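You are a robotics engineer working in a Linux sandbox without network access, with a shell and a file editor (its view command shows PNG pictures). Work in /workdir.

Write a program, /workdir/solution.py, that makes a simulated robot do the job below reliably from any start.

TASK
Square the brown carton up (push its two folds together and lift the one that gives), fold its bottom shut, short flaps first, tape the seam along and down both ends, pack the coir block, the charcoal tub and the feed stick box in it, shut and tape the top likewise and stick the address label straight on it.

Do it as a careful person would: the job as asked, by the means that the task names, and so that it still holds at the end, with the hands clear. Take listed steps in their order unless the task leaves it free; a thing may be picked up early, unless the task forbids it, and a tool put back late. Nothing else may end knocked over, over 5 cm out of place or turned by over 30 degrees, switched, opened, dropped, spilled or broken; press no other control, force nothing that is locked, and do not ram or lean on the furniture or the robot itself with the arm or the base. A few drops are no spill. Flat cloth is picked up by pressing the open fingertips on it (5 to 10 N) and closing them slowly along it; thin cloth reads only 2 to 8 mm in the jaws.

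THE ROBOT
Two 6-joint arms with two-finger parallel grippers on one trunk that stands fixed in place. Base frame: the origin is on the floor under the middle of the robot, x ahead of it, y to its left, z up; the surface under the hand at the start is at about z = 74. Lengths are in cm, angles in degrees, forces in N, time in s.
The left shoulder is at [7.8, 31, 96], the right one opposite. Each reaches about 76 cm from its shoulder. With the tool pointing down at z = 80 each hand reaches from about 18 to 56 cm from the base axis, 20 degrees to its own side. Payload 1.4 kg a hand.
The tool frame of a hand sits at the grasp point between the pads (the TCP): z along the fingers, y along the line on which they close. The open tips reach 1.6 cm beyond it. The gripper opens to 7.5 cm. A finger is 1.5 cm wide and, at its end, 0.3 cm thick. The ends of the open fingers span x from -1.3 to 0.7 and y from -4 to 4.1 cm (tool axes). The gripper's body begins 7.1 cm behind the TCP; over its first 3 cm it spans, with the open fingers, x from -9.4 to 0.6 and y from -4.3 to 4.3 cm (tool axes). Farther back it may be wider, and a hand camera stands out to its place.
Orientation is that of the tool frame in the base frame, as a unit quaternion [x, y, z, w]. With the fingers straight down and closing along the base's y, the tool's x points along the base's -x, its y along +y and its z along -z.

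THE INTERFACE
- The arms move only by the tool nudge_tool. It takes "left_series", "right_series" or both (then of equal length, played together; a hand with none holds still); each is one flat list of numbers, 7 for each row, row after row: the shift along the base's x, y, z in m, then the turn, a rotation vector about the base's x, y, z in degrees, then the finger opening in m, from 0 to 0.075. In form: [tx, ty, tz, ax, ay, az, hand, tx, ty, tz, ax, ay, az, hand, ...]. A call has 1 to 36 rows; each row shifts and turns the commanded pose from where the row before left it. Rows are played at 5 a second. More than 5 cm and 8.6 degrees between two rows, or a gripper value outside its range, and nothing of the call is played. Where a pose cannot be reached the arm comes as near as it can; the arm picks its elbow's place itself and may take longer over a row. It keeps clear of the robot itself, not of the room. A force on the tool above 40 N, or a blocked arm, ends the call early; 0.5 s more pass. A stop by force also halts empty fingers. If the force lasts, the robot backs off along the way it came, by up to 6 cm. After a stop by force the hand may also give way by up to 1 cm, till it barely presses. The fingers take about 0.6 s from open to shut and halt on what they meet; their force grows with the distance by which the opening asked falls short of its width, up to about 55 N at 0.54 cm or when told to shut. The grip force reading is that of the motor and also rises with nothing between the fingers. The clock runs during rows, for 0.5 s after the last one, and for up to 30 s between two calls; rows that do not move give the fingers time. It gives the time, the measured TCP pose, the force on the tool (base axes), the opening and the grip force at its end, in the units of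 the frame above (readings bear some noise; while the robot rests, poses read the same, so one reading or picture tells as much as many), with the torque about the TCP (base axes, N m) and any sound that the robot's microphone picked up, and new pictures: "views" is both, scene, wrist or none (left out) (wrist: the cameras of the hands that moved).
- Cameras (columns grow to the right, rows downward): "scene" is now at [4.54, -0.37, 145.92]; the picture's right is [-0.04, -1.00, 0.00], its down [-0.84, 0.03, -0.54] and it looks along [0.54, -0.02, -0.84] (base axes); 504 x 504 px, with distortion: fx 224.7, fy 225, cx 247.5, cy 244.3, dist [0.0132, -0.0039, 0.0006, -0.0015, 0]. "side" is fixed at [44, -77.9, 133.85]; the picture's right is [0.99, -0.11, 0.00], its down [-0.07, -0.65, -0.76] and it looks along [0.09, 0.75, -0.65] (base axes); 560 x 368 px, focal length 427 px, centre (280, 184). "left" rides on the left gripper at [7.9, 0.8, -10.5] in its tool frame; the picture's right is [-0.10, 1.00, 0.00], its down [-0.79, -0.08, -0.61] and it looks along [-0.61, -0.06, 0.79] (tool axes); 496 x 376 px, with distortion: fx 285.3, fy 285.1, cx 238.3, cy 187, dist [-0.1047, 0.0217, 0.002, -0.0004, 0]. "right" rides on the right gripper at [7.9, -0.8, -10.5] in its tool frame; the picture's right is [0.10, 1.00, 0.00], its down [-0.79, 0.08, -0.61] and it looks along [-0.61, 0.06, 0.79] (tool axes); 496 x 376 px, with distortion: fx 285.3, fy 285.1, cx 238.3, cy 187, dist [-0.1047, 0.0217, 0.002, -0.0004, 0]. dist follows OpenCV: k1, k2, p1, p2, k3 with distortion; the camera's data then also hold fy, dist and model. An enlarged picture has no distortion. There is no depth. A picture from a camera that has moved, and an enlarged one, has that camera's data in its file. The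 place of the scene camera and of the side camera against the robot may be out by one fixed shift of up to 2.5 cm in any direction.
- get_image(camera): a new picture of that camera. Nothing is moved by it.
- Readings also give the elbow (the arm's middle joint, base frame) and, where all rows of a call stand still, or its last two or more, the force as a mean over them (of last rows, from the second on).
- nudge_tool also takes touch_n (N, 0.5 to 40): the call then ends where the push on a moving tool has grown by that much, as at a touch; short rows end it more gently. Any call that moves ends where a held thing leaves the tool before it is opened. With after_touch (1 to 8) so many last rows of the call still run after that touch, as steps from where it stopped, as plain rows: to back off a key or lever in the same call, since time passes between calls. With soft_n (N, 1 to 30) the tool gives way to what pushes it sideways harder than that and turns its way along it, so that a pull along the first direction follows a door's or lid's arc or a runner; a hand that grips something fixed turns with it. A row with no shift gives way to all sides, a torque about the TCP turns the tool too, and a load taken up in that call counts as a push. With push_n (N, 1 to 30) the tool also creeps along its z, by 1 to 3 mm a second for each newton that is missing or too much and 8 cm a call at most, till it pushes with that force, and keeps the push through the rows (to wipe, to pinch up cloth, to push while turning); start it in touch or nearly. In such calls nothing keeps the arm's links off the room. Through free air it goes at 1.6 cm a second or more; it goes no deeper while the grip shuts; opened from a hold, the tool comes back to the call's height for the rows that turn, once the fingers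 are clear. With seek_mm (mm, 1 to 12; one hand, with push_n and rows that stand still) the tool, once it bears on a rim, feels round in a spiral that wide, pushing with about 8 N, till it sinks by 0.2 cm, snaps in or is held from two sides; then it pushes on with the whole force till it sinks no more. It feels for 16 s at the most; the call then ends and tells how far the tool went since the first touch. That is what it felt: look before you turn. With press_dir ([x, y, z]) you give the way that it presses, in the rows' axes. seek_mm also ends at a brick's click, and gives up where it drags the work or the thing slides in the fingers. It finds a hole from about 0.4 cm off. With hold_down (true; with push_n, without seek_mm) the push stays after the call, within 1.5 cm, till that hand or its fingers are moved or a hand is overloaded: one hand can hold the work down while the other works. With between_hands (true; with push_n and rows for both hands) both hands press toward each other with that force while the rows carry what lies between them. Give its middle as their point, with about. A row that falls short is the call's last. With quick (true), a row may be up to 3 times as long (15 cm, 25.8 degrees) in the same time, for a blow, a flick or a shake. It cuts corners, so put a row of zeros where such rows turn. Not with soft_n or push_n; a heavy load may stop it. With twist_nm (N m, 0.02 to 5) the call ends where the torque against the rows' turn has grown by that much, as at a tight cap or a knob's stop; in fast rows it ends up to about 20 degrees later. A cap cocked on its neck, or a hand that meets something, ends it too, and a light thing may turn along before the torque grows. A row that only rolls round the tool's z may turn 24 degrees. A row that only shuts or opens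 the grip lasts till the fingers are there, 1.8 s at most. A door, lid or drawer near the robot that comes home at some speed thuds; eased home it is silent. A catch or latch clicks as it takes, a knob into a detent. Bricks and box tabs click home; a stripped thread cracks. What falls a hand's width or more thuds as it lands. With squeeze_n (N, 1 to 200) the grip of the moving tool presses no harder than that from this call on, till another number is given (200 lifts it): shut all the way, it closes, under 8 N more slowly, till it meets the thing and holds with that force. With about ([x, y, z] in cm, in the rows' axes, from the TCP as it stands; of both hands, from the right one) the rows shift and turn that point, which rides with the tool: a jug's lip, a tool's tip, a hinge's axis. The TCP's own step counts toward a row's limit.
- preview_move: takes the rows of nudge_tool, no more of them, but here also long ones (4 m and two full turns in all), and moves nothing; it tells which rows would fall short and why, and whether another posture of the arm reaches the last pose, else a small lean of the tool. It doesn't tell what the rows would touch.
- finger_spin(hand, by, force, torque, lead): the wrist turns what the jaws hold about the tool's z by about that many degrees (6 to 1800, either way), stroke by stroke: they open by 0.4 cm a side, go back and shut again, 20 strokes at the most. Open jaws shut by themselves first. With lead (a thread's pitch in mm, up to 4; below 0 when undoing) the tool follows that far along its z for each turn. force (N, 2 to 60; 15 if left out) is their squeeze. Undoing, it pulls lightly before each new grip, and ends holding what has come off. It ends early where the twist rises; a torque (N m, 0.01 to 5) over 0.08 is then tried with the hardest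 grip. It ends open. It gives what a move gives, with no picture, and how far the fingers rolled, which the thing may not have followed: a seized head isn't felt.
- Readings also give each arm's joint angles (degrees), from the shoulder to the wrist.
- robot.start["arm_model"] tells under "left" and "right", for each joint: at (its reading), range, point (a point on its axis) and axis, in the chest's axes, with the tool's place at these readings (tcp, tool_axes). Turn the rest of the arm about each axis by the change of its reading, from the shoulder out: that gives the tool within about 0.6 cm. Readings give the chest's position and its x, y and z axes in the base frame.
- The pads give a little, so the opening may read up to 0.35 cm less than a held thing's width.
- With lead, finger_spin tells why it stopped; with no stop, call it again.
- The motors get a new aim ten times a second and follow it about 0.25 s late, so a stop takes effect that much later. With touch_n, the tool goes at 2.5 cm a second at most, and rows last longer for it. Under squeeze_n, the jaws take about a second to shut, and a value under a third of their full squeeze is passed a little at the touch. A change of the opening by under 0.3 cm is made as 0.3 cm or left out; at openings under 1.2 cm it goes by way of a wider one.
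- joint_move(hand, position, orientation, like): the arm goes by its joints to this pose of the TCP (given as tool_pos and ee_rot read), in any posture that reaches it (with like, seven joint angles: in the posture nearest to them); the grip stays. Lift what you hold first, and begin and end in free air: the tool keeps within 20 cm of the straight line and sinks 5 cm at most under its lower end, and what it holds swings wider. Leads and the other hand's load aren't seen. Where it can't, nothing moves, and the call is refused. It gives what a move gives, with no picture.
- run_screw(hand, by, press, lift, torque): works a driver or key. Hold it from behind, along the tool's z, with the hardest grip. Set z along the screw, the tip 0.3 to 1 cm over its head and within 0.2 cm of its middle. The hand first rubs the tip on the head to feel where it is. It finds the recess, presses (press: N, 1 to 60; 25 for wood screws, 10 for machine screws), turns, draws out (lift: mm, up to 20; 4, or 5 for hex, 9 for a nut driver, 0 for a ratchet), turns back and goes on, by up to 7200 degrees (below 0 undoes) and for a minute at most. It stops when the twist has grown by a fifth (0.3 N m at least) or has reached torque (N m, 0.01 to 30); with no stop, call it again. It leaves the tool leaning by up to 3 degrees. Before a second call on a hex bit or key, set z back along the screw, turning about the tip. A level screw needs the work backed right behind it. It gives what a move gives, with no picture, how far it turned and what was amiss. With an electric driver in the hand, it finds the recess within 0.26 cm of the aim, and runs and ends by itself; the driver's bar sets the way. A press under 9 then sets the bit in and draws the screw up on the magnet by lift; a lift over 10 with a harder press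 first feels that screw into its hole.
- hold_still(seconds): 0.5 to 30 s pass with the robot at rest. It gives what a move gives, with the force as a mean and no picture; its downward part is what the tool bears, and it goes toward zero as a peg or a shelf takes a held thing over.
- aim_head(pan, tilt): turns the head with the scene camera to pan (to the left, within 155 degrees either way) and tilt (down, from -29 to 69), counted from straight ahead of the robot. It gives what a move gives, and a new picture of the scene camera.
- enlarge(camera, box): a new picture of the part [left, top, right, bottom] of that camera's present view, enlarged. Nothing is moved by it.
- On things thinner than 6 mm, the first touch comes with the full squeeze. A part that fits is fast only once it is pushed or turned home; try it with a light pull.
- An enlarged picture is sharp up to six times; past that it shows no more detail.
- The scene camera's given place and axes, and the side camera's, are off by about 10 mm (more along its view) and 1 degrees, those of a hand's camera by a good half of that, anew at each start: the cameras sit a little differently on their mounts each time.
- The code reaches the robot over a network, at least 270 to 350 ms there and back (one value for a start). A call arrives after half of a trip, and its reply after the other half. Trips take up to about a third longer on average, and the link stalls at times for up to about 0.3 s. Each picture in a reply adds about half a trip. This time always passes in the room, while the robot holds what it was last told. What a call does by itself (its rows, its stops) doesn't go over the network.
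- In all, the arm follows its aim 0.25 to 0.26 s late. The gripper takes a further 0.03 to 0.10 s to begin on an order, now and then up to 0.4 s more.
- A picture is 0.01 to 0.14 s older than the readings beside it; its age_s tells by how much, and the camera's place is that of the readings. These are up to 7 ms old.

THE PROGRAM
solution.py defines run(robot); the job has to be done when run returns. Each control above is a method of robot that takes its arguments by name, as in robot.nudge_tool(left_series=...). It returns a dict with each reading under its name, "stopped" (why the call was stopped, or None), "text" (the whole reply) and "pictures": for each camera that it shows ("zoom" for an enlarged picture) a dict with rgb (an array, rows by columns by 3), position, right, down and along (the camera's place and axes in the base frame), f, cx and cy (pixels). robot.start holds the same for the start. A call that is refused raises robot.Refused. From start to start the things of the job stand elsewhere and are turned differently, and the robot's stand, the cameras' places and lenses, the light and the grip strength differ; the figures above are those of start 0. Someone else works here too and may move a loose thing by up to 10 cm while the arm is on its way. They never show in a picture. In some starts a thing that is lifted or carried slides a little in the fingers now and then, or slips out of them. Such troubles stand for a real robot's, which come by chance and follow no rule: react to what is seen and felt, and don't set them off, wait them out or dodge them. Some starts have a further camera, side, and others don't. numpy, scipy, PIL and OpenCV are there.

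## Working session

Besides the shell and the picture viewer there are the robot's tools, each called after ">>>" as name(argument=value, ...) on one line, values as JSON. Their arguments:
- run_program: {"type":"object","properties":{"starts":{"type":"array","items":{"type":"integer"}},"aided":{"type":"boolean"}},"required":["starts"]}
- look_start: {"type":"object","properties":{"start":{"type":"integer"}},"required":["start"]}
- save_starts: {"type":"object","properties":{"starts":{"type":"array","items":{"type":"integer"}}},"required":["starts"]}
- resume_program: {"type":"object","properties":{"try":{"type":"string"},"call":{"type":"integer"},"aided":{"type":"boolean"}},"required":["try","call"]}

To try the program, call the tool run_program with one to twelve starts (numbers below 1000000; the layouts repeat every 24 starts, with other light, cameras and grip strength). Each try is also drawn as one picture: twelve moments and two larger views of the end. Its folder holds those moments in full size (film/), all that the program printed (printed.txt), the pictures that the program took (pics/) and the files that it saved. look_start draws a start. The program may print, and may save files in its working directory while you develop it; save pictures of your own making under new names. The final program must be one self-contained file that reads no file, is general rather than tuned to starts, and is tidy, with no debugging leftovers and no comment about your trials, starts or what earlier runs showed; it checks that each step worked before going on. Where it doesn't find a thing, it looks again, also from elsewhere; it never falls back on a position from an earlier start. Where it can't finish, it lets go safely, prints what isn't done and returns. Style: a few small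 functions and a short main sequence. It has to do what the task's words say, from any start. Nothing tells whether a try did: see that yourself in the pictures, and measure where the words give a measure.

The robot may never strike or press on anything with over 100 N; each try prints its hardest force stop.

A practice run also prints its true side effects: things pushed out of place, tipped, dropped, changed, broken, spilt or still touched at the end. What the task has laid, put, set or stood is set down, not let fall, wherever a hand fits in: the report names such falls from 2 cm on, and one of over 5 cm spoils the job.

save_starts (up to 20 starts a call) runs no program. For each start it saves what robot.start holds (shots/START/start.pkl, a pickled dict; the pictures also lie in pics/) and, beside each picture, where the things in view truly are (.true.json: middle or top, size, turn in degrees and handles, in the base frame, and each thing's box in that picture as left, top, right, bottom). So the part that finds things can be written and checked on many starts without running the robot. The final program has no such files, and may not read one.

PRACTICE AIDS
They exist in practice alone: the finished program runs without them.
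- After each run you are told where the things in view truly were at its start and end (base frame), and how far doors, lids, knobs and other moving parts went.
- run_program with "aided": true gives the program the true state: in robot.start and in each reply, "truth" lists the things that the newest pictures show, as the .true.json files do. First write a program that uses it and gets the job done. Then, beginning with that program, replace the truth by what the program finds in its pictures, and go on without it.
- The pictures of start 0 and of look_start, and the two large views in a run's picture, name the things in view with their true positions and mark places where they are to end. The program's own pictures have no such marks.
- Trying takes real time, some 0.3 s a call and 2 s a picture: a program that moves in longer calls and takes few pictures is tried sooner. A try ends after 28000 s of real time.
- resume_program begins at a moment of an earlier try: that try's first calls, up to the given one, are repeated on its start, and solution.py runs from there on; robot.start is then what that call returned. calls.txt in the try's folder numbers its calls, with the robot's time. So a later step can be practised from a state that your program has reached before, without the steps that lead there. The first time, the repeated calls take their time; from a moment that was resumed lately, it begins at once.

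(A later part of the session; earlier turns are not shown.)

```bash
cd /workdir && cat src/g_look.py src/g_see.py src/y_main.py
```

```text
# ---------------------------------------------------------------- looking round

def around_point(point, radius):
    return point + CUBE * (radius, radius, 3)


def views_of(job, middle, radius):
    """Pictures of a part of the table: from the head, again with the arms parked, then from the hands."""
    yield job.rig.zoom(around_point(middle, radius))
    job.park()
    yield job.rig.zoom(around_point(middle, radius + 10))
    for hand in SIDE:
        for pose in looking_poses(job.space, hand, middle, 2):
            job.space.travel(hand, pose, rest=1)
            yield job.rig.look(hand)
        job.park(hand)


def spot(job, view, kind, middle, radius, least=0.35):
    """The pose of a thing that a picture shows on the table within the radius, or None."""
    allowed = lambda at: norm((at - middle)[:2]) < radius and job.edge - 2 < at[0] < job.edge + 46
    return Sight(view, job.hidden(view, middle, kind is not FLAT)).find(kind.shape, kind.yaws, allowed, kind.z, least)


def search(job, kind, middle, radius, what):
    for view in views_of(job, middle, radius):
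        pose = spot(job, view, kind, middle, radius)
        if pose:
            return pose
    raise Failed("the %s is not to be seen" % what)


def locate(job, name, middle=None, radius=14):
    """Looks for a thing round where it was, and then more closely where it is found."""
    pose = search(job, KINDS[name], job.places[name].pos if middle is None else middle, radius, name)
    if radius > 20:
        pose = search(job, KINDS[name], pose.pos, 18 if name == GUN else 12, name)
    job.put(name, pose)


def rim_strength(view, seen, rim, blur):
    """A function that tells how well the rim of a thing in some pose lies on the picture's edges, from 0 to 1."""
    tint = cv2.split(cv2.GaussianBlur(tints(view.rgb), (0, 0), blur))

    def strength(pose):
        at, normal = rim.in_view(view, pose)
        shown = view.shows(at, 2 * blur) & (sample(seen, at, 0) > 0)
        across = at[shown, None] + blur * normal[shown, None] * vec(-1.5, 0, 1.5)[:, None]
        steps = np.linalg.norm([np.diff(sample(channel, across)) for channel in tint], axis=0).sum(1) ** 2
        return (steps / (steps + 0.02)).sum() / (0.7 * len(steps) + 0.3 * len(at))
    return strength


def look_again(job, view, kind, before):
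    """The pose in which a new picture shows a thing, or None if it has been moved."""
    seen = np.uint8(~job.hidden(view, before.pos, kind is not FLAT))
    per_cm, pose = view.focal[0] / norm(view.camera.pos - before.pos), before
    turn = 40 * (len(kind.yaws) > 1) / np.ptp(kind.rim.points, axis=0).max()
    for step, reach in ((0.4, 14), (0.2, 3), (0.08, 2)):
        strength = rim_strength(view, seen, kind.rim, max(1, 0.4 * step * per_cm))
        moves = step * np.array(list(product(range(-reach, reach + 1), range(-reach, reach + 1), {-2 * turn, 0, 2 * turn})))
        pose = max((pose @ level(*move, 0) for move in moves), key=lambda pose: strength(pose) - norm(pose.pos - before.pos) / 80)
    return pose if strength(pose) > 0.3 and pose.gap(before)[0] < 2.3 else None


def confirm(job, hand, name):
    """Checks from the approaching hand that a thing still lies there, and gives the small shift that it sees."""
    before = job.places[name]
    pose = look_again(job, job.rig.look(hand), KINDS[name], before)
    if pose is None:
        raise Failed("the %s was not under the hand" % name)
    job.put(name, pose)
    return pose @ before.inverse()


def pick_up(job, hand, name, pose, grip, balls, thickness, opening, squeeze):
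    """Comes down on a thing, making sure on the way that it is still there, and lifts it."""
    rig = job.rig
    job.space.travel(hand, pose @ grip + Z * 7, width=opening, rest=1)
    pose = confirm(job, hand, name) @ pose
    if not rig.feel(hand, [pose @ grip + Z * 4.5, pose @ grip], 1.2, 14):
        raise Failed("the hand met something on its way to the " + name)
    confirm(job, hand, name)
    if abs(rig.set_grip(hand, SHUT, squeeze_n=squeeze) - thickness) > 0.6:
        raise Failed("the hand missed the " + name)
    job.hold(hand, name, grip, balls)
    rig.move({hand: rig.aim(hand) + Z * 5}, speed=1.5, rest=1)
    if abs(rig.width(hand) - thickness) > 0.6:
        raise Failed("the %s slipped" % name)


def table_edge(sight, flat):
    """Where the table begins, as far as the robot's stand lets it be seen."""
    xs = np.arange(19.5, flat.pos[0], 0.25)
    pixels = sight.view.pixels([[(x, y, TABLE) for y in range(-55, 10)] for x in xs])
    table = (sample(sight.evidence["plain"], pixels) > 0).mean(1) > 0.2
    return xs[np.argmax(np.convolve(table, np.ones(8), "valid"))]


def poster_box(sight, edge):
    """The poster as a wall, from the step in brightness at its foot."""
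    bright, line = tints(sight.view.rgb)[..., 2], np.outer(np.linspace(-19, 19, 40), Y)

    def step(pose):
        before, behind = (sight.view.pixels(pose @ (line + X * depth)) for depth in (-0.7, 0.9))
        plain = np.minimum(*(sample(sight.evidence["plain"], pixels) for pixels in (before, behind))) > 0
        return ((sample(bright, behind) - sample(bright, before)).clip(-0.15, 0.15) * plain).mean()
    foot = max((level(*place) for place in product(np.arange(edge + 36, edge + 58, 0.7), (-25, -15, -5), range(-30, 31, 2))),
               key=step)
    return foot @ Pose(axes=rot(Y, 15)) @ Pose((10, 0, 12)), vec(10, 30, 18)


def look_round(job):
    """Finds the flat carton, the table's edge, the poster and all the things."""
    flat = search(job, FLAT, vec(42, -22, TABLE), 28, "carton")
    job.seen = Carton(flat)
    job.expect(job.seen)
    view = job.rig.zoom(around_point(vec(52, -18, TABLE), 42))
    sight = Sight(view, job.hidden(view, flat.pos, False))
    job.edge = table_edge(sight, flat)
    job.space.things["poster"] = [poster_box(sight, job.edge)]
    for name in KINDS:
        middle = vec(job.edge + 20, flat.pos[1] + (-35 if name == GUN else 24), TABLE)
        pose = spot(job, view, KINDS[name], middle, 30)
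        job.put(name, pose) if pose else locate(job, name, middle, 30)


def calibrate(job):
    """Both hands and the head look at the flat carton, which tells how far their readings are off."""
    rig, space = job.rig, job.space
    survey = Survey(rig, job.carton.pose)
    look_from_head = lambda: rig.zoom(survey.carton @ (FLAT_MIDDLE + CUBE * (16, 23, 1)))
    survey.add(look_from_head(), 45)
    for hand in ("right", "left"):
        views = []
        for pose in looking_poses(space, hand, survey.carton @ FLAT_MIDDLE, 7):
            space.travel(hand, pose, rest=2)
            views.append(rig.look(hand))
            find_mount(rig.arms[hand], views)
            survey.add(rig.locate(views[-1]), 66 if len(views) < 3 else 36)
        job.park(hand)
    flat, count = fit_flat(look_from_head(), survey.carton)
    if count < 70 or flat.gap(survey.carton)[0] > 0.3 or len(survey.matches) < 10:
        raise Failed("the carton did not lie still, or was hard to see")


def get_to_know(job):
    job.rig.move(PARK, speed=4)
    job.rig.face_table()
    look_round(job)
    calibrate(job)
    look_round(job)
    job.homes = dict(job.places)


# ---------------------------------------------------------------- seeing the opened carton

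class Likeness:
    """Rates a carton by how well its faces, drawn into a picture, meet the card's colour and the edges there."""

    def __init__(self, sight, table_from, shrink):
        self.view, self.shrink, eye = sight.view, shrink, sight.view.camera.pos
        small = lambda image: cv2.resize(np.float32(image), None, fx=1 / shrink, fy=1 / shrink, interpolation=cv2.INTER_AREA)
        self.seen, self.per_cm = small(sight.seen) > 0.99, self.view.focal[0] / shrink / 70
        grid = np.moveaxis(np.indices(self.seen.shape)[::-1], 0, -1)
        self.rays = np.float32(self.view.rays((grid + 0.5) * shrink - 0.5))
        on_table = eye[0] + self.rays[..., 0] * (TABLE - eye[2]) / self.rays[..., 2] > table_from
        card = -small(np.max([sight.evidence[colour] for colour in ("plain", "yellow", "green")], 0))
        self.card = np.where(on_table & (small(sight.evidence["dark"]) < 0), card, card.clip(None, 0))
        self.lit = ((small(tints(self.view.rgb))[..., 2] - self.view.grey[2] + 0.5) / 0.2).clip(-1, 1) * (self.card > 0.3)
        tint = cv2.GaussianBlur(small(tints(self.view.rgb) * (1.5, 1.5, 1)), (0, 0), 0.7)
        steps = [np.linalg.norm(np.roll(tint, 2, axis) - np.roll(tint, -1, axis), axis=2) for axis in (0, 1)]
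        self.edges = [(step / (np.hypot(*steps) + 0.1) - 0.25) * self.seen / 3 for step in steps]

    def draw(self, carton):
        """The number of the panel that is seen at each pixel."""
        faces, depths = np.zeros(self.seen.shape, np.uint8), np.full(self.seen.shape, 1e3, np.float32)
        boxes, camera = carton.boxes(), self.view.camera
        corners = np.array([pose @ (half * [(1, 1, 0), (1, -1, 0), (-1, -1, 0), (-1, 1, 0)]) for pose, half in boxes])
        pixels, ranges = (self.view.pixels(corners) + 0.5) / self.shrink - 0.5, (camera.inverse() @ corners)[..., 2]
        for number, (pose, _) in enumerate(boxes):
            low, high = (np.clip(end(pixels[number], 0), 0, min(faces.shape) - 1).astype(int) for end in (np.min, np.max))
            window = np.s_[low[1]:high[1] + 2, low[0]:high[0] + 2]
            inside = cv2.fillConvexPoly(0 * faces[window], np.int32((pixels[number] - low) * 16), 1, shift=4) > 0
            normal = np.float32(pose.axes[:, 2] / ((pose.pos - camera.pos) @ pose.axes[:, 2]))
            depth = 1 / (self.rays[window] @ normal).clip(*np.float32([1 / ranges[number].max(), 1 / ranges[number].min()]))
            inside &= depth < depths[window] - 0.02
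            faces[window][inside], depths[window][inside] = number + 1, depth[inside]
        return faces

    def shading(self, carton, faces):
        """Where the brightness is as it should be (1) or not (-1): only outer faces that look upwards are bright."""
        shades = [np.clip((pose.axes[2, 2] - 0.35) / 0.3, -1, 1) if (self.view.camera.pos - pose.pos) @ pose.axes[:, 2] > 0
                  else -1 for pose, _ in carton.boxes()]
        return np.float32([0] + shades)[faces] * self.lit

    def score(self, carton):
        faces = self.draw(carton)
        edges = sum(self.edges[axis][np.roll(faces, 2, axis) != np.roll(faces, -1, axis)].sum() for axis in (0, 1))
        return (self.card[faces > 0].sum() + 0.4 * self.shading(carton, faces).sum()) / self.per_cm ** 2 + 2 * edges / self.per_cm

    def quality(self, carton):
        """Near 1 if card, rightly shaded, fills the carton's outline and ends there."""
        faces, band = self.draw(carton), np.ones((2 * int(self.per_cm) + 1,) * 2, np.uint8)
        inside = np.uint8(faces > 0)
        share = lambda part, wrong: (wrong[part > 0] > 0.3).sum() / (20 + (part * self.seen).sum())
        return (1 - share(inside - cv2.erode(inside, band), -self.card) - share(cv2.dilate(inside, band) - inside, self.card)
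                - share(inside, -self.shading(carton, faces)))


def climb(rate, carton, step, least_step, flaps=()):
    """Tries small changes of the carton's place, its walls' angle and these flaps, and keeps what rates better."""
    random, best = np.random.default_rng(0), rate(carton)
    while step > least_step:
        change = step * random.normal(size=4 + len(flaps)) * (random.random(4 + len(flaps)) < 2 / (4 + len(flaps)))
        if change.any():
            trial = carton.changed(angle=np.clip(carton.angle + 5 * change[3], 2, 120),
                                   flaps={flap: carton.flaps[flap] + 10 * turn for flap, turn in zip(flaps, change[4:])})
            trial = trial.moved(*carton.stance() + change[:4] * (1, 1, 5, 0))
            score = rate(trial)
            carton, best, step = (trial, score, step) if score > best else (carton, best, step * 0.985)
    return carton


def fit_carton_to(coarse, fine, guess, shut):
    """Fits the carton's place, the angle of its walls and the flaps that show at its upper end."""
    end = {90: BOTTOM, 270: TOP}.get(90 * round(guess.stance()[3] / 90))
    walls = () if end in (None, *shut) else LONG + SHORT * all(guess.flaps[wall, end] < 20 for wall in LONG)
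    flaps = [(wall, end) for wall in walls]
    doubt = lambda carton: sum(min(2.5, abs(carton.flaps[flap] - guess.flaps[flap]) / 8) for flap in flaps)
    rough, exact = (lambda carton, likeness=likeness: likeness.score(carton) - doubt(carton) for likeness in (coarse, fine))
    carton = climb(rough, guess, 2, 0.2)
    for flap in flaps * 2:
        carton = max((carton.changed(flaps={flap: angle}) for angle in np.arange(-12, 103, 3.0)), key=exact)
        carton = climb(exact, carton, 0.25, 0.15)
    return climb(exact, carton, 0.4, 0.04, flaps)


def carton_likenesses(job, radius):
    view = job.rig.zoom(around_point(job.carton.middle(), radius))
    balls = np.vstack([job.space.balls(hand, job.rig.pose(hand)) for hand in SIDE])
    sight = Sight(view, covered(view, balls, [box for name in (COIR, GUN) for box in job.space.things.get(name, [])]))
    return Likeness(sight, job.edge, 3), Likeness(sight, job.edge, 1.5)


def other_guesses(job, coarse):
    """The likeliest states of a carton that is not as expected: moved, toppled, or not changed as it was meant to be."""
    states = [(job.carton, 0), (job.seen, 0)]
    if job.carton.stance()[3] < 45:
        states += [(job.carton.changed(angle=angle), 0) for angle in (2, 20, 40, 62, 86)]
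    else:
        states += [(job.carton, -90), (job.carton, 90)]
    for state, toppled in states:
        x, y, yaw, tip = state.stance()
        places = product(x + np.arange(-16, 17, 4), y + np.arange(-16, 17, 4), yaw + vec(-15, 0, 15))
        guess = max((state.moved(*place, 90 * round(tip / 90) + toppled) for place in places), key=coarse.score)
        guess = climb(coarse.score, guess, 2, 0.4)
        yield coarse.score(guess) - abs(toppled) / 6, guess


def carton_nearby(job):
    """The expected carton, or the same one elsewhere if the picture clearly says so; the hands may hide much of it."""
    coarse = carton_likenesses(job, 24)[0]
    carton = climb(coarse.score, job.carton, 3, 0.3)
    moved = abs(carton.corners() - job.carton.corners()).max() > 1.5
    return carton if moved and coarse.score(carton) > coarse.score(job.carton) + 25 else job.carton


def confirm_carton(job):
    if carton_nearby(job) is not job.carton:
        raise Failed("the carton was not under the hands")


def see_carton(job, shut=None):
    """Parks the hands and finds how the carton stands; they stay where they are if they hold one end shut."""
    if shut is None:
        job.expect(carton_nearby(job))
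        job.park()
    coarse, fine = carton_likenesses(job, 21)
    carton = fit_carton_to(coarse, fine, job.carton, job.taped | {shut})
    if fine.quality(carton) < 0.75 and shut is None:
        job.expect(max(other_guesses(job, carton_likenesses(job, 36)[0]), key=lambda guess: guess[0])[1])
        coarse, fine = carton_likenesses(job, 21)
        carton = fit_carton_to(coarse, fine, job.carton, job.taped)
    if fine.quality(carton) < 0.6:
        raise Failed("the carton is not to be made out")
    job.seen = carton
    job.expect(carton)


# ---------------------------------------------------------------- the job

def back_off(job):
    """After a step has failed: frees the hands, sets down what they hold and looks at the carton again."""
    rig = job.rig
    for hand in SIDE:
        name, grip = job.held.get(hand, (None, None))
        if name in KINDS and rig.set_grip(hand, SHUT, rest=3) < 1:
            lost = rig.pose(hand) @ grip.inverse()
            job.put(name, level(*lost.pos[:2], bearing(lost.axes[:, 0])))
            let_go(job, hand, 3)
        elif name is None and rig.width(hand) < 7:
            let_go(job, hand, min(OPEN, rig.width(hand) + 1.5))
        job.space.withdraw(hand)
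    for hand, (name, _) in list(job.held.items()):
        if name == GUN:
            leave_gun(job, job.places[GUN])
        elif name in SIZES:
            set_down(job, hand, job.places[name])
    job.park()
    if job.carton and job.seen.angle < 12 and job.carton.angle < 12:
        see_flat(job)
    elif job.carton:
        see_carton(job)


def attempt(job, step, *arguments):
    """Does a step, and after each trouble backs off and tries it anew; tells whether it got done."""
    for number in range(6):
        try:
            if number:
                back_off(job)
            step(job, *arguments)
            return True
        except (Failed, job.rig.robot.Refused) as trouble:
            print("Trouble: %s." % trouble)
    return False


STEPS = [("find the things", get_to_know),
         ("lay the tape gun ready", lay_gun_ready),
         ("square the carton up", square_up),
         ("stand it bottom up", turn_to, 90),
         ("fold the bottom's short flaps", fold_short_flaps, BOTTOM),
         ("fold the bottom's long flaps", fold_long_flaps, BOTTOM),
         ("tape the bottom", tape_seam, BOTTOM),
         ("turn the carton upright", turn_to, 270),
         ("pack the coir block", pack, COIR, 1),
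         ("pack the feed stick box", pack, FEED, -1),
         ("pack the charcoal tub", pack, TUB, 1),
         ("fold the top's short flaps", fold_short_flaps, TOP),
         ("fold the top's long flaps", fold_long_flaps, TOP),
         ("tape the top", tape_seam, TOP),
         ("put the tape gun back", put_gun_back),
         ("lay the label on", lay_label),
         ("press the label on", press_label)]


def give_up(job):
    """Sets down whatever is still held, frees the hands and puts the gun back, as far as that can be done."""
    rig = job.rig
    with suppress(Failed, rig.robot.Refused):
        back_off(job)
    for hand in list(job.held):
        with suppress(Failed, rig.robot.Refused):
            rig.feel(hand, [rig.aim(hand) + Z * (TABLE + 2 - rig.aim(hand).pos[2])], 1, 12)
            let_go(job, hand, OPEN)
            job.space.withdraw(hand)
    if GUN in job.turned:
        attempt(job, put_gun_back)


def run(robot):
    job = Job(robot)
    for number, (_, step, *arguments) in enumerate(STEPS):
        if not attempt(job, step, *arguments):
            give_up(job)
            print("Not done: %s." % "; ".join(what for what, *_ in STEPS[number:]))
            return
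    print("The parcel is packed, taped and labelled.")
```

```bash
cd /workdir && cat src/h_square.py src/i_turn.py
```

```text
# ---------------------------------------------------------------- squaring the carton up
# Each of the four poses below is given in the flat carton's frame, for a choice of lean and the walls' angle.

def on_strip(lean, angle=0, outward=0, height=0.4):
    """The left fingertips on the strip of the lower flap that the upper one leaves bare."""
    return placed(vec(-12 - outward, 0, height), tool_axes(vec(sin(lean[0]), -lean[1], -cos(lean[0])), Y), TIP)


def at_fold(lean, angle, gap=0):
    """The right fingertips beside the fold that gives."""
    point = vec(-3, -11.2 - WIDTH * cos(angle) - gap, max(0.15, WIDTH * sin(angle) - 0.3 - angle / 70))
    return placed(point, rot(Y, -lean) @ tool_axes(vec(0, sin(8), -cos(8)), -X), TIP)


def slid(angle):
    """The carton is moved to the right while it is bent, to leave room on its left."""
    return Y * np.interp(angle, (32, 95), (0, -8))


def at_foot(lean, angle, gap=0):
    """The left fingertips against the fold that stays on the table."""
    point = vec(-1, 11.1 + (CARD - 0.9 * cos(angle)) / sin(angle) + gap, 1.3) + slid(angle)
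    along = X * lean + rot(X, -np.interp(angle, (40, 90, 110), (20, 40, 50))) @ -Z
    return placed(point, tool_axes(along, -X), TIP)


def over_fold(lean, angle, gap=0):
    """The right fingers, a little open, astride the raised fold."""
    axes = rot(Y, -lean) @ tool_axes(vec(0, sin(40), -cos(40)), -X)
    reach = np.interp(angle, (35, 50, 70, 90, 110), (4, 3.3, 2.5, 2, 1.5))
    height = 0.7 + WIDTH * (1 if 90 < angle < 109 else sin(angle))
    return placed(vec(-1, reach - gap - 11 - WIDTH * cos(angle), height) + slid(angle), axes, TIP + Y * 1.5)


SQUARING = {on_strip: ("left", list(product((36, 32, 42), (0.15, 0.4))), (2, 45, 85), SHUT),
            at_fold: ("right", (0, 15, -15, 30), (2, 45, 85), SHUT),
            at_foot: ("left", (0.3, 0, 0.6), (32, 70, 90, 108), SHUT),
            over_fold: ("right", (0, 15, -15, 30), (32, 70, 108, 135), 3)}


def bent(flat, angle):
    return Carton(flat @ Pose(slid(angle)), angle)


def squaring_rooms(job, flat, part, lean):
    hand, _, angles, width = SQUARING[part]
    for angle, gap in [(angle, 0) for angle in angles] + [(32, 4.5), (95, 3)] * (part is over_fold):
        pose, carton = flat @ part(lean, angle, gap) + Z * gap / 2, bent(flat, angle) if part in (at_foot, over_fold) else Carton(flat, angle)
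        boxes = job.space.boxes(["carton"]) if part is over_fold else job.around(carton)
        yield job.space.room(hand, pose, boxes, width, touch=(pose @ TIP, 6)) + (0.7 if part is at_foot else 0)


def squaring_lean(job, part):
    leans = SQUARING[part][1]
    return job.space.best(leans, lambda lean: squaring_rooms(job, job.carton.pose, part, lean),
                          "square the carton", lambda lean: leans.index(lean) / 4, 1.5, -0.3)


def squaring_place(job):
    """Where the flat carton is best opened: on the table, within both hands' reach and clear of the other things."""
    flat, things = job.carton.pose, job.space.boxes(["carton", "table"])
    gap = lambda carton: things.gaps(carton.balls()).min()
    places = [flat] + [level(x, flat.pos[1] + aside, yaw) for x, aside, yaw in product(
        np.arange(max(43, job.edge + 15), 55, 2), range(-10, 11, 2), range(-24, 13, 6))]

    def rooms(place):
        yield 2 * ((place @ vec(-14.3, 0, 0))[0] - job.edge)
        yield gap(Carton(place)) + (2 if place is flat else -0.5)
        yield min(gap(Carton(flat.towards(place, part))) for part in (0.3, 0.6)) + 1.5 - min(1, gap(job.carton))
        yield min(gap(bent(place @ Pose(Y * 2.5), 135)), gap(bent(place, 70)))
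        for part, (_, leans, _, _) in SQUARING.items():
            yield max(min(squaring_rooms(job, place, part, lean)) for lean in leans[:4])
    cost = lambda place: 0 if place is flat else 0.6 + flat.gap(place)[0] / 30 + flat.gap(place)[1] / 80
    return job.space.best(places, rooms, "open the carton", cost, 1.6, -0.3)


def see_flat(job):
    flat = search(job, FLAT, job.carton.pose @ FLAT_MIDDLE, 24, "carton")
    job.expect(Carton(flat))


def slide_flat(job, goal):
    """A fingertip of each hand presses on the flat carton and slides it over the table."""
    rig, space = job.rig, job.space
    path = [job.carton.pose.towards(goal, part) for part in np.linspace(0, 1, 4)]
    spots, ways, boxes = {"left": vec(-1, 6.5, 1), "right": vec(-1, -16, 1.1)}, {}, space.boxes(["carton"])
    for hand, spot in spots.items():
        others = ([space.balls("left", pose, SHUT) for pose in ways["left"]] if ways else
                  [carried(flat, np.array([(0, -19, 12, 11)])) for flat in path])
        rooms = lambda axes: (space.room(hand, touching(flat @ spot, axes, Z), boxes, SHUT, other, (flat @ spot, 4))
                              for flat, other in zip(path, others))
        axes = space.best(tips_first(tool_turns(48, 12)), rooms, "slide the carton", lambda axes: 5 + 5 * axes[2, 2])
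        ways[hand] = [touching(flat @ spot, axes, Z) for flat in path]
        space.travel(hand, ways[hand][0] + Z * 2, width=SHUT)
    for hand, way in ways.items():
        ways[hand] = [pose + Z * lower for lower in [(rig.touch(hand, -Z, 3.9).pos - way[0].pos)[2]] for pose in way]
    confirm_flat(job)
    pressed = lambda poses, pull: {hand: [job.press(hand, pose, pull * unit(way[-1].pos - way[0].pos) - Z * 7)
                                          for pose in way[poses]] for hand, way in ways.items()}
    rig.move(pressed(np.s_[:1], 0), speed=0.5, rest=1)
    rig.move(pressed(np.s_[:], 3), speed=0.8, rest=1)
    rig.move({hand: [rig.pose(hand), rig.pose(hand) + Z * 4] for hand in SIDE}, speed=1)
    job.expect(Carton(goal))
    job.park()
    see_flat(job)


def confirm_flat(job):
    flat = job.carton.pose
    seen = look_again(job, job.rig.zoom(around_point(flat @ FLAT_MIDDLE, 24)), FLAT, flat)
    if seen is None or seen.gap(flat)[0] > 1.2:
        raise Failed("the carton was not under the hands")


def ease_open(job):
    """The left hand holds the lower wall down while the right one pushes its fold in and lifts it."""
    rig, space = job.rig, job.space
    left_lean, right_lean = squaring_lean(job, on_strip), squaring_lean(job, at_fold)
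    flat, frames = job.carton.pose, {}
    for hand, beside in (("right", at_fold(right_lean, 0, 1.5)), ("left", on_strip(left_lean, 0, 2, 0.1))):
        space.travel(hand, flat @ beside + Z * 2.5, width=SHUT)
        rig.move({hand: flat @ beside + Z * 1.4}, speed=1)
        frames[hand] = flat + Z * (rig.touch(hand, -Z, 2.9).pos - (flat @ beside).pos)[2]
        confirm_flat(job)
    left = lambda outward, height: frames["left"] @ on_strip(left_lean, 0, outward, height)
    right = lambda angle, gap=0: frames["right"] @ at_fold(right_lean, angle, gap)
    hold = lambda force: job.press("left", left(0, 0.4), flat.axes @ vec(0, -force, -16))
    push = lambda angle: job.press("right", right(angle), flat.axes @ vec(0, np.interp(angle, (20, 60), (7, 3)), 2 * (angle > 3)))
    rig.move({"left": [left(2, 0.75), left(0, 0.75), left(0, 0.3), hold(0)]}, speed=0.4, rest=2)
    rig.move({"right": [right(0, 1), push(0)], "left": [hold(0), hold(3)]}, speed=0.5, rest=1)
    for angles in (np.linspace(4, 30, 7), np.linspace(34, 85, 12)):
        rig.move({"right": [push(angle) for angle in angles]}, speed=0.6, rest=1)
    rig.move({"right": [right(70), right(55), right(36), right(36, 2.5) + Z * 3], "left": [hold(2)] + [hold(0)] * 3}, speed=1)
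    rig.move({"left": [left(0, 0.6), left(1.5, 2), left(5, 5)]}, speed=1)
    job.expect(Carton(flat, 32))


def bend_square(job):
    """Pushes the two folds together and on past square, so that the walls spring back to it."""
    rig, space, start = job.rig, job.space, job.carton.angle
    flat = job.carton.pose @ Pose(-slid(start))
    left_lean, right_lean = squaring_lean(job, at_foot), squaring_lean(job, over_fold)
    left = lambda angle, force, gap=0: job.press("left", flat @ at_foot(left_lean, angle, gap), flat.axes @ Y * -force)
    right = lambda angle, force, gap=0: job.press("right", flat @ over_fold(right_lean, angle, gap), flat.axes @ Y * force)
    space.travel("left", left(start, 0, 1) + Z * 5, width=SHUT)
    space.travel("right", right(start, 0, 4.5) + Z * 2, width=3)
    confirm_carton(job)
    rig.move({"left": [left(start, 0, 1), left(start, 0, 0.5)],
              "right": [right(start, 0, 4) + Z * 0.6, right(start, 0, 1) + Z * 0.3]}, speed=1.2)
    angles = np.linspace(start, 108, 16)
    rig.move({"left": [left(angle, 2) for angle in angles], "right": [right(angle, 2) for angle in angles]}, speed=0.8, rest=1)
    rig.move({"right": [right(111, 1), right(116, 0), right(116, 0), right(116, 0)],
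              "left": [left(110, 0), left(110, 0, 1.5) + Z, left(110, 0, 4) + Z * 4.5, left(110, 0, 13) + Z * 16]}, speed=1)
    rig.move({"right": [right(angle, 0) for angle in np.linspace(116, 142, 6)]}, speed=0.8, rest=8)
    rig.move({"right": [right(angle, 0) for angle in np.linspace(142, 95, 8)] + [right(95, 0, 3) + Z * 2.5]}, speed=1.2)
    job.expect(Carton(flat @ Pose(slid(95) + Y * 2.4), 86))


def square_up(job):
    if job.carton.angle < 12:
        for attempt in range(3):
            place = squaring_place(job)
            if place.gap(job.carton.pose)[0] < 1.5 and place.gap(job.carton.pose)[1] < 7:
                break
            slide_flat(job, place)
        ease_open(job)
        see_carton(job)
    if 12 <= job.carton.angle < 80:
        bend_square(job)
        see_carton(job)
    if job.carton.angle < 80:
        raise Failed("the carton did not stay square")


# ---------------------------------------------------------------- turning the carton over

def flap_grip(carton, flap, depth, along, skew, side):
    """The tool pose that pinches a flap at this depth from its crease, coming in its plane at a skew."""
    return carton.flap(*flap) @ Pose((depth, along, CARD / 2), tool_axes(-heading(skew), side * heading(skew + 90)))


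def lying_place(job, place):
    return vec(max(49, job.edge + 15.5), place[1] + 3, 25)


def working_place(job):
    """Where the carton is to stand (x, y, yaw): with its seam in the gun's reach and room round it."""
    things, square = job.space.boxes(["carton", "table"]), Carton(Pose(), 90)

    def rooms(place):
        yield things.gaps(square.moved(*place, 90).balls()).min()
        yield things.gaps(square.moved(*lying_place(job, place), 180).balls()).min() + 3
    places = product(np.arange(max(42.5, job.edge + 13), 50.6, 1.5), range(-25, -14, 2), [30])
    return vec(*job.space.best(places, rooms, "make room for the carton",
                               lambda place: norm(np.subtract(place[:2], (43, -21))) / 3, 8, -1))


def packing_place(job):
    """The working place, or one further right if that leaves too little room to take the goods."""
    goods = Boxes([box for name in SIZES for box in job.space.things[name]])
    gap = goods.gaps(Carton(Pose(), 90).moved(*job.place, 270).balls()).min()
    return job.place - Y * (7.5 - gap) * (gap < 4)


def stand_up(job, goal):
    """Raises the lying carton by its upper long flap until it stands on its top at goal (x, y, yaw)."""
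    rig, space, carton, flap = job.rig, job.space, job.carton, ("back", BOTTOM)
    start = carton.stance()
    far = ((carton.corners() - carton.middle()) @ heading(start[2])).max()

    def pivoted(tip, lift, bend):
        middle = vec(*goal[:2], 0) + heading(goal[2]) * (7.8 * sin(tip) - far * cos(tip) - 7.8)
        return vec(*middle[:2], goal[2], tip, lift, bend)
    path = [carton.moved(*state[:5]).changed(flaps={flap: state[5]}) for state in (
        *np.linspace(vec(*start, 0, -25), pivoted(62, 0.7, -12), 8),
        pivoted(70, 0.3, -13), pivoted(80, 0, -13), pivoted(90, 0.1, -14), pivoted(90, 0, -4))]
    keys = [(path[k], job.around(path[k])) for k in (11, 0, 4, 7)]
    grip = lambda state, o: flap_grip(state, flap, 5.6, *o[1:])
    entry = lambda o: Pose(grip(carton, o).pos, grip(path[0], o).axes)
    before = lambda o: drawn_back(entry(o), 3) + carton.flap(*flap).axes[:, 0] * 4
    after = lambda o: drawn_back(grip(path[-1], o), 3) + Z * 4

    def rooms(o):
        yield space.room(o[0], before(o), space.boxes(), 5)
        yield space.room(o[0], after(o), keys[0][1], 3)
        for state, boxes in keys:
            yield space.room(o[0], grip(state, o), boxes, 0.3, touch=(grip(state, o).pos, 7))
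    options = product(SIDE, range(-8, 9, 4), range(-70, 71, 10), (1, -1))
    choice = space.best(options, rooms, "stand the carton up", lambda o: abs(o[1]) / 10 + abs(o[2]) / 100)
    hand = choice[0]
    job.park(other_hand(hand))
    space.travel(hand, before(choice), width=5)
    rig.move({hand: entry(choice)}, speed=1.5, rest=1)
    confirm_carton(job)
    rig.move({hand: grip(path[0], choice)}, speed=0.5, grip=SHUT)
    job.pinch(hand)
    rig.move({hand: [grip(state, choice) for state in path[1:8]]}, speed=1.5)
    rig.move({hand: [grip(state, choice) for state in path[8:]]}, speed=0.8, rest=2)
    rig.set_grip(hand, 3)
    rig.move({hand: after(choice)}, speed=1.5)
    job.expect(path[-1])


def walk(job, states, hinge, most_roll):
    """Two fingertips take the carton by its end walls like a hinge and lead it through sixteen states."""
    rig, space, force = job.rig, job.space, 12 if job.taped else 5
    path = [job.carton.moved(*state) for state in states]
    keys = [(k, job.around(path[k])) for k in (0, 15, 7, 4, 11)]

    def pose(hand, axes, k, gap=0):
        state, rolled = path[k], min(states[k][3] - states[0][3], most_roll)
        out = state.pose.axes[:, 1] * SIDE[hand]
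        point = state.pose @ hinge + out * (LENGTH / 2 + CARD + gap)
        return touching(point, rot(Z, states[k][2]) @ rot(Y, rolled) @ axes, out)
    turns = {}
    for hand, side in SIDE.items():
        rooms = lambda axes: (space.room(hand, pose(hand, axes, k, gap), boxes, SHUT,
                                         touch=(pose(hand, axes, k) @ TIP, 6)) for gap in (0, 2.5) for k, boxes in keys)
        turns[hand] = space.best(tips_first(tool_turns(75, 15, -Y * side), Y * side), rooms, "clamp the carton",
                                 lambda axes: 2 + 2 * side * axes[1, 2], least=-0.1)

    def clamp(steps, force, gap=0, **options):
        rig.move({hand: [job.press(hand, pose(hand, turns[hand], k, gap), -path[k].pose.axes[:, 1] * side * force)
                         for k in steps] for hand, side in SIDE.items()}, **options)
    for hand in SIDE:
        space.travel(hand, pose(hand, turns[hand], 0, 2.5), width=SHUT)
    confirm_carton(job)
    clamp([0], 0, speed=0.8)
    clamp([0], force, speed=0.6, rest=1)
    clamp(range(1, 11), force, speed=2.5)
    clamp(range(11, 16), min(force, 8), speed=1.2, rest=1)
    clamp([15], 0, speed=0.6)
    clamp([15], 0, 2.5, speed=1)
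    job.expect(path[-1])


def tip_over(job, goal):
    """Walks the carton over its far edge to goal (x, y, yaw)."""
    carton, start = job.carton, job.carton.stance()
    rest = 90 * round(start[3] / 90)
    hinge, balance = {90: (vec(-3.2, 0, 3.8), 37), 180: (vec(3.3, 0, 5.9), 42)}[rest]
    far, high = ((carton.corners() - carton.middle()) @ heading(start[2])).max(), carton.middle()[2] - TABLE

    def pivoted(tip, short=0.0):
        middle = vec(*goal[:2], 0) + heading(goal[2]) * (high * sin(tip) - far * cos(tip) - high - short)
        return vec(*middle[:2], goal[2], rest + tip, np.interp(tip - balance, (-5, 0, 12), (1.2, 1.2, 0)))
    walk(job, [*np.linspace(vec(*start, 0), pivoted(balance - 4, 3), 8), pivoted(balance, 1.5),
               *(pivoted(tip) for tip in np.linspace(balance + 6, 90, 7))], hinge, balance)


def shift_to(job, goal):
    """Slides the standing carton to goal (x, y, yaw), unless it is near enough."""
    start = job.carton.stance()
    if norm(start[:2] - goal[:2]) > 3.5 or abs(start[2] - goal[2]) > 10:
        walk(job, np.linspace(vec(*start, 0), vec(*goal, start[3], 0), 16), vec(-1, 0, 7.8), 0)
        see_carton(job)


def turn_to(job, tip):
    """Turns the carton on until it is tipped by this much: 90 is bottom up, 270 upright."""
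    for attempt in range(5):
        now = 90 * round(job.carton.stance()[3] / 90)
        if now == tip:
            return
        if not 0 <= now < tip:
            break
        if now == 0:
            square_up(job)
            job.place = working_place(job)
            stand_up(job, job.place)
        else:
            tip_over(job, lying_place(job, job.place) if now == 90 else packing_place(job))
        see_carton(job)
    raise Failed("the carton does not stand the right way up")
```

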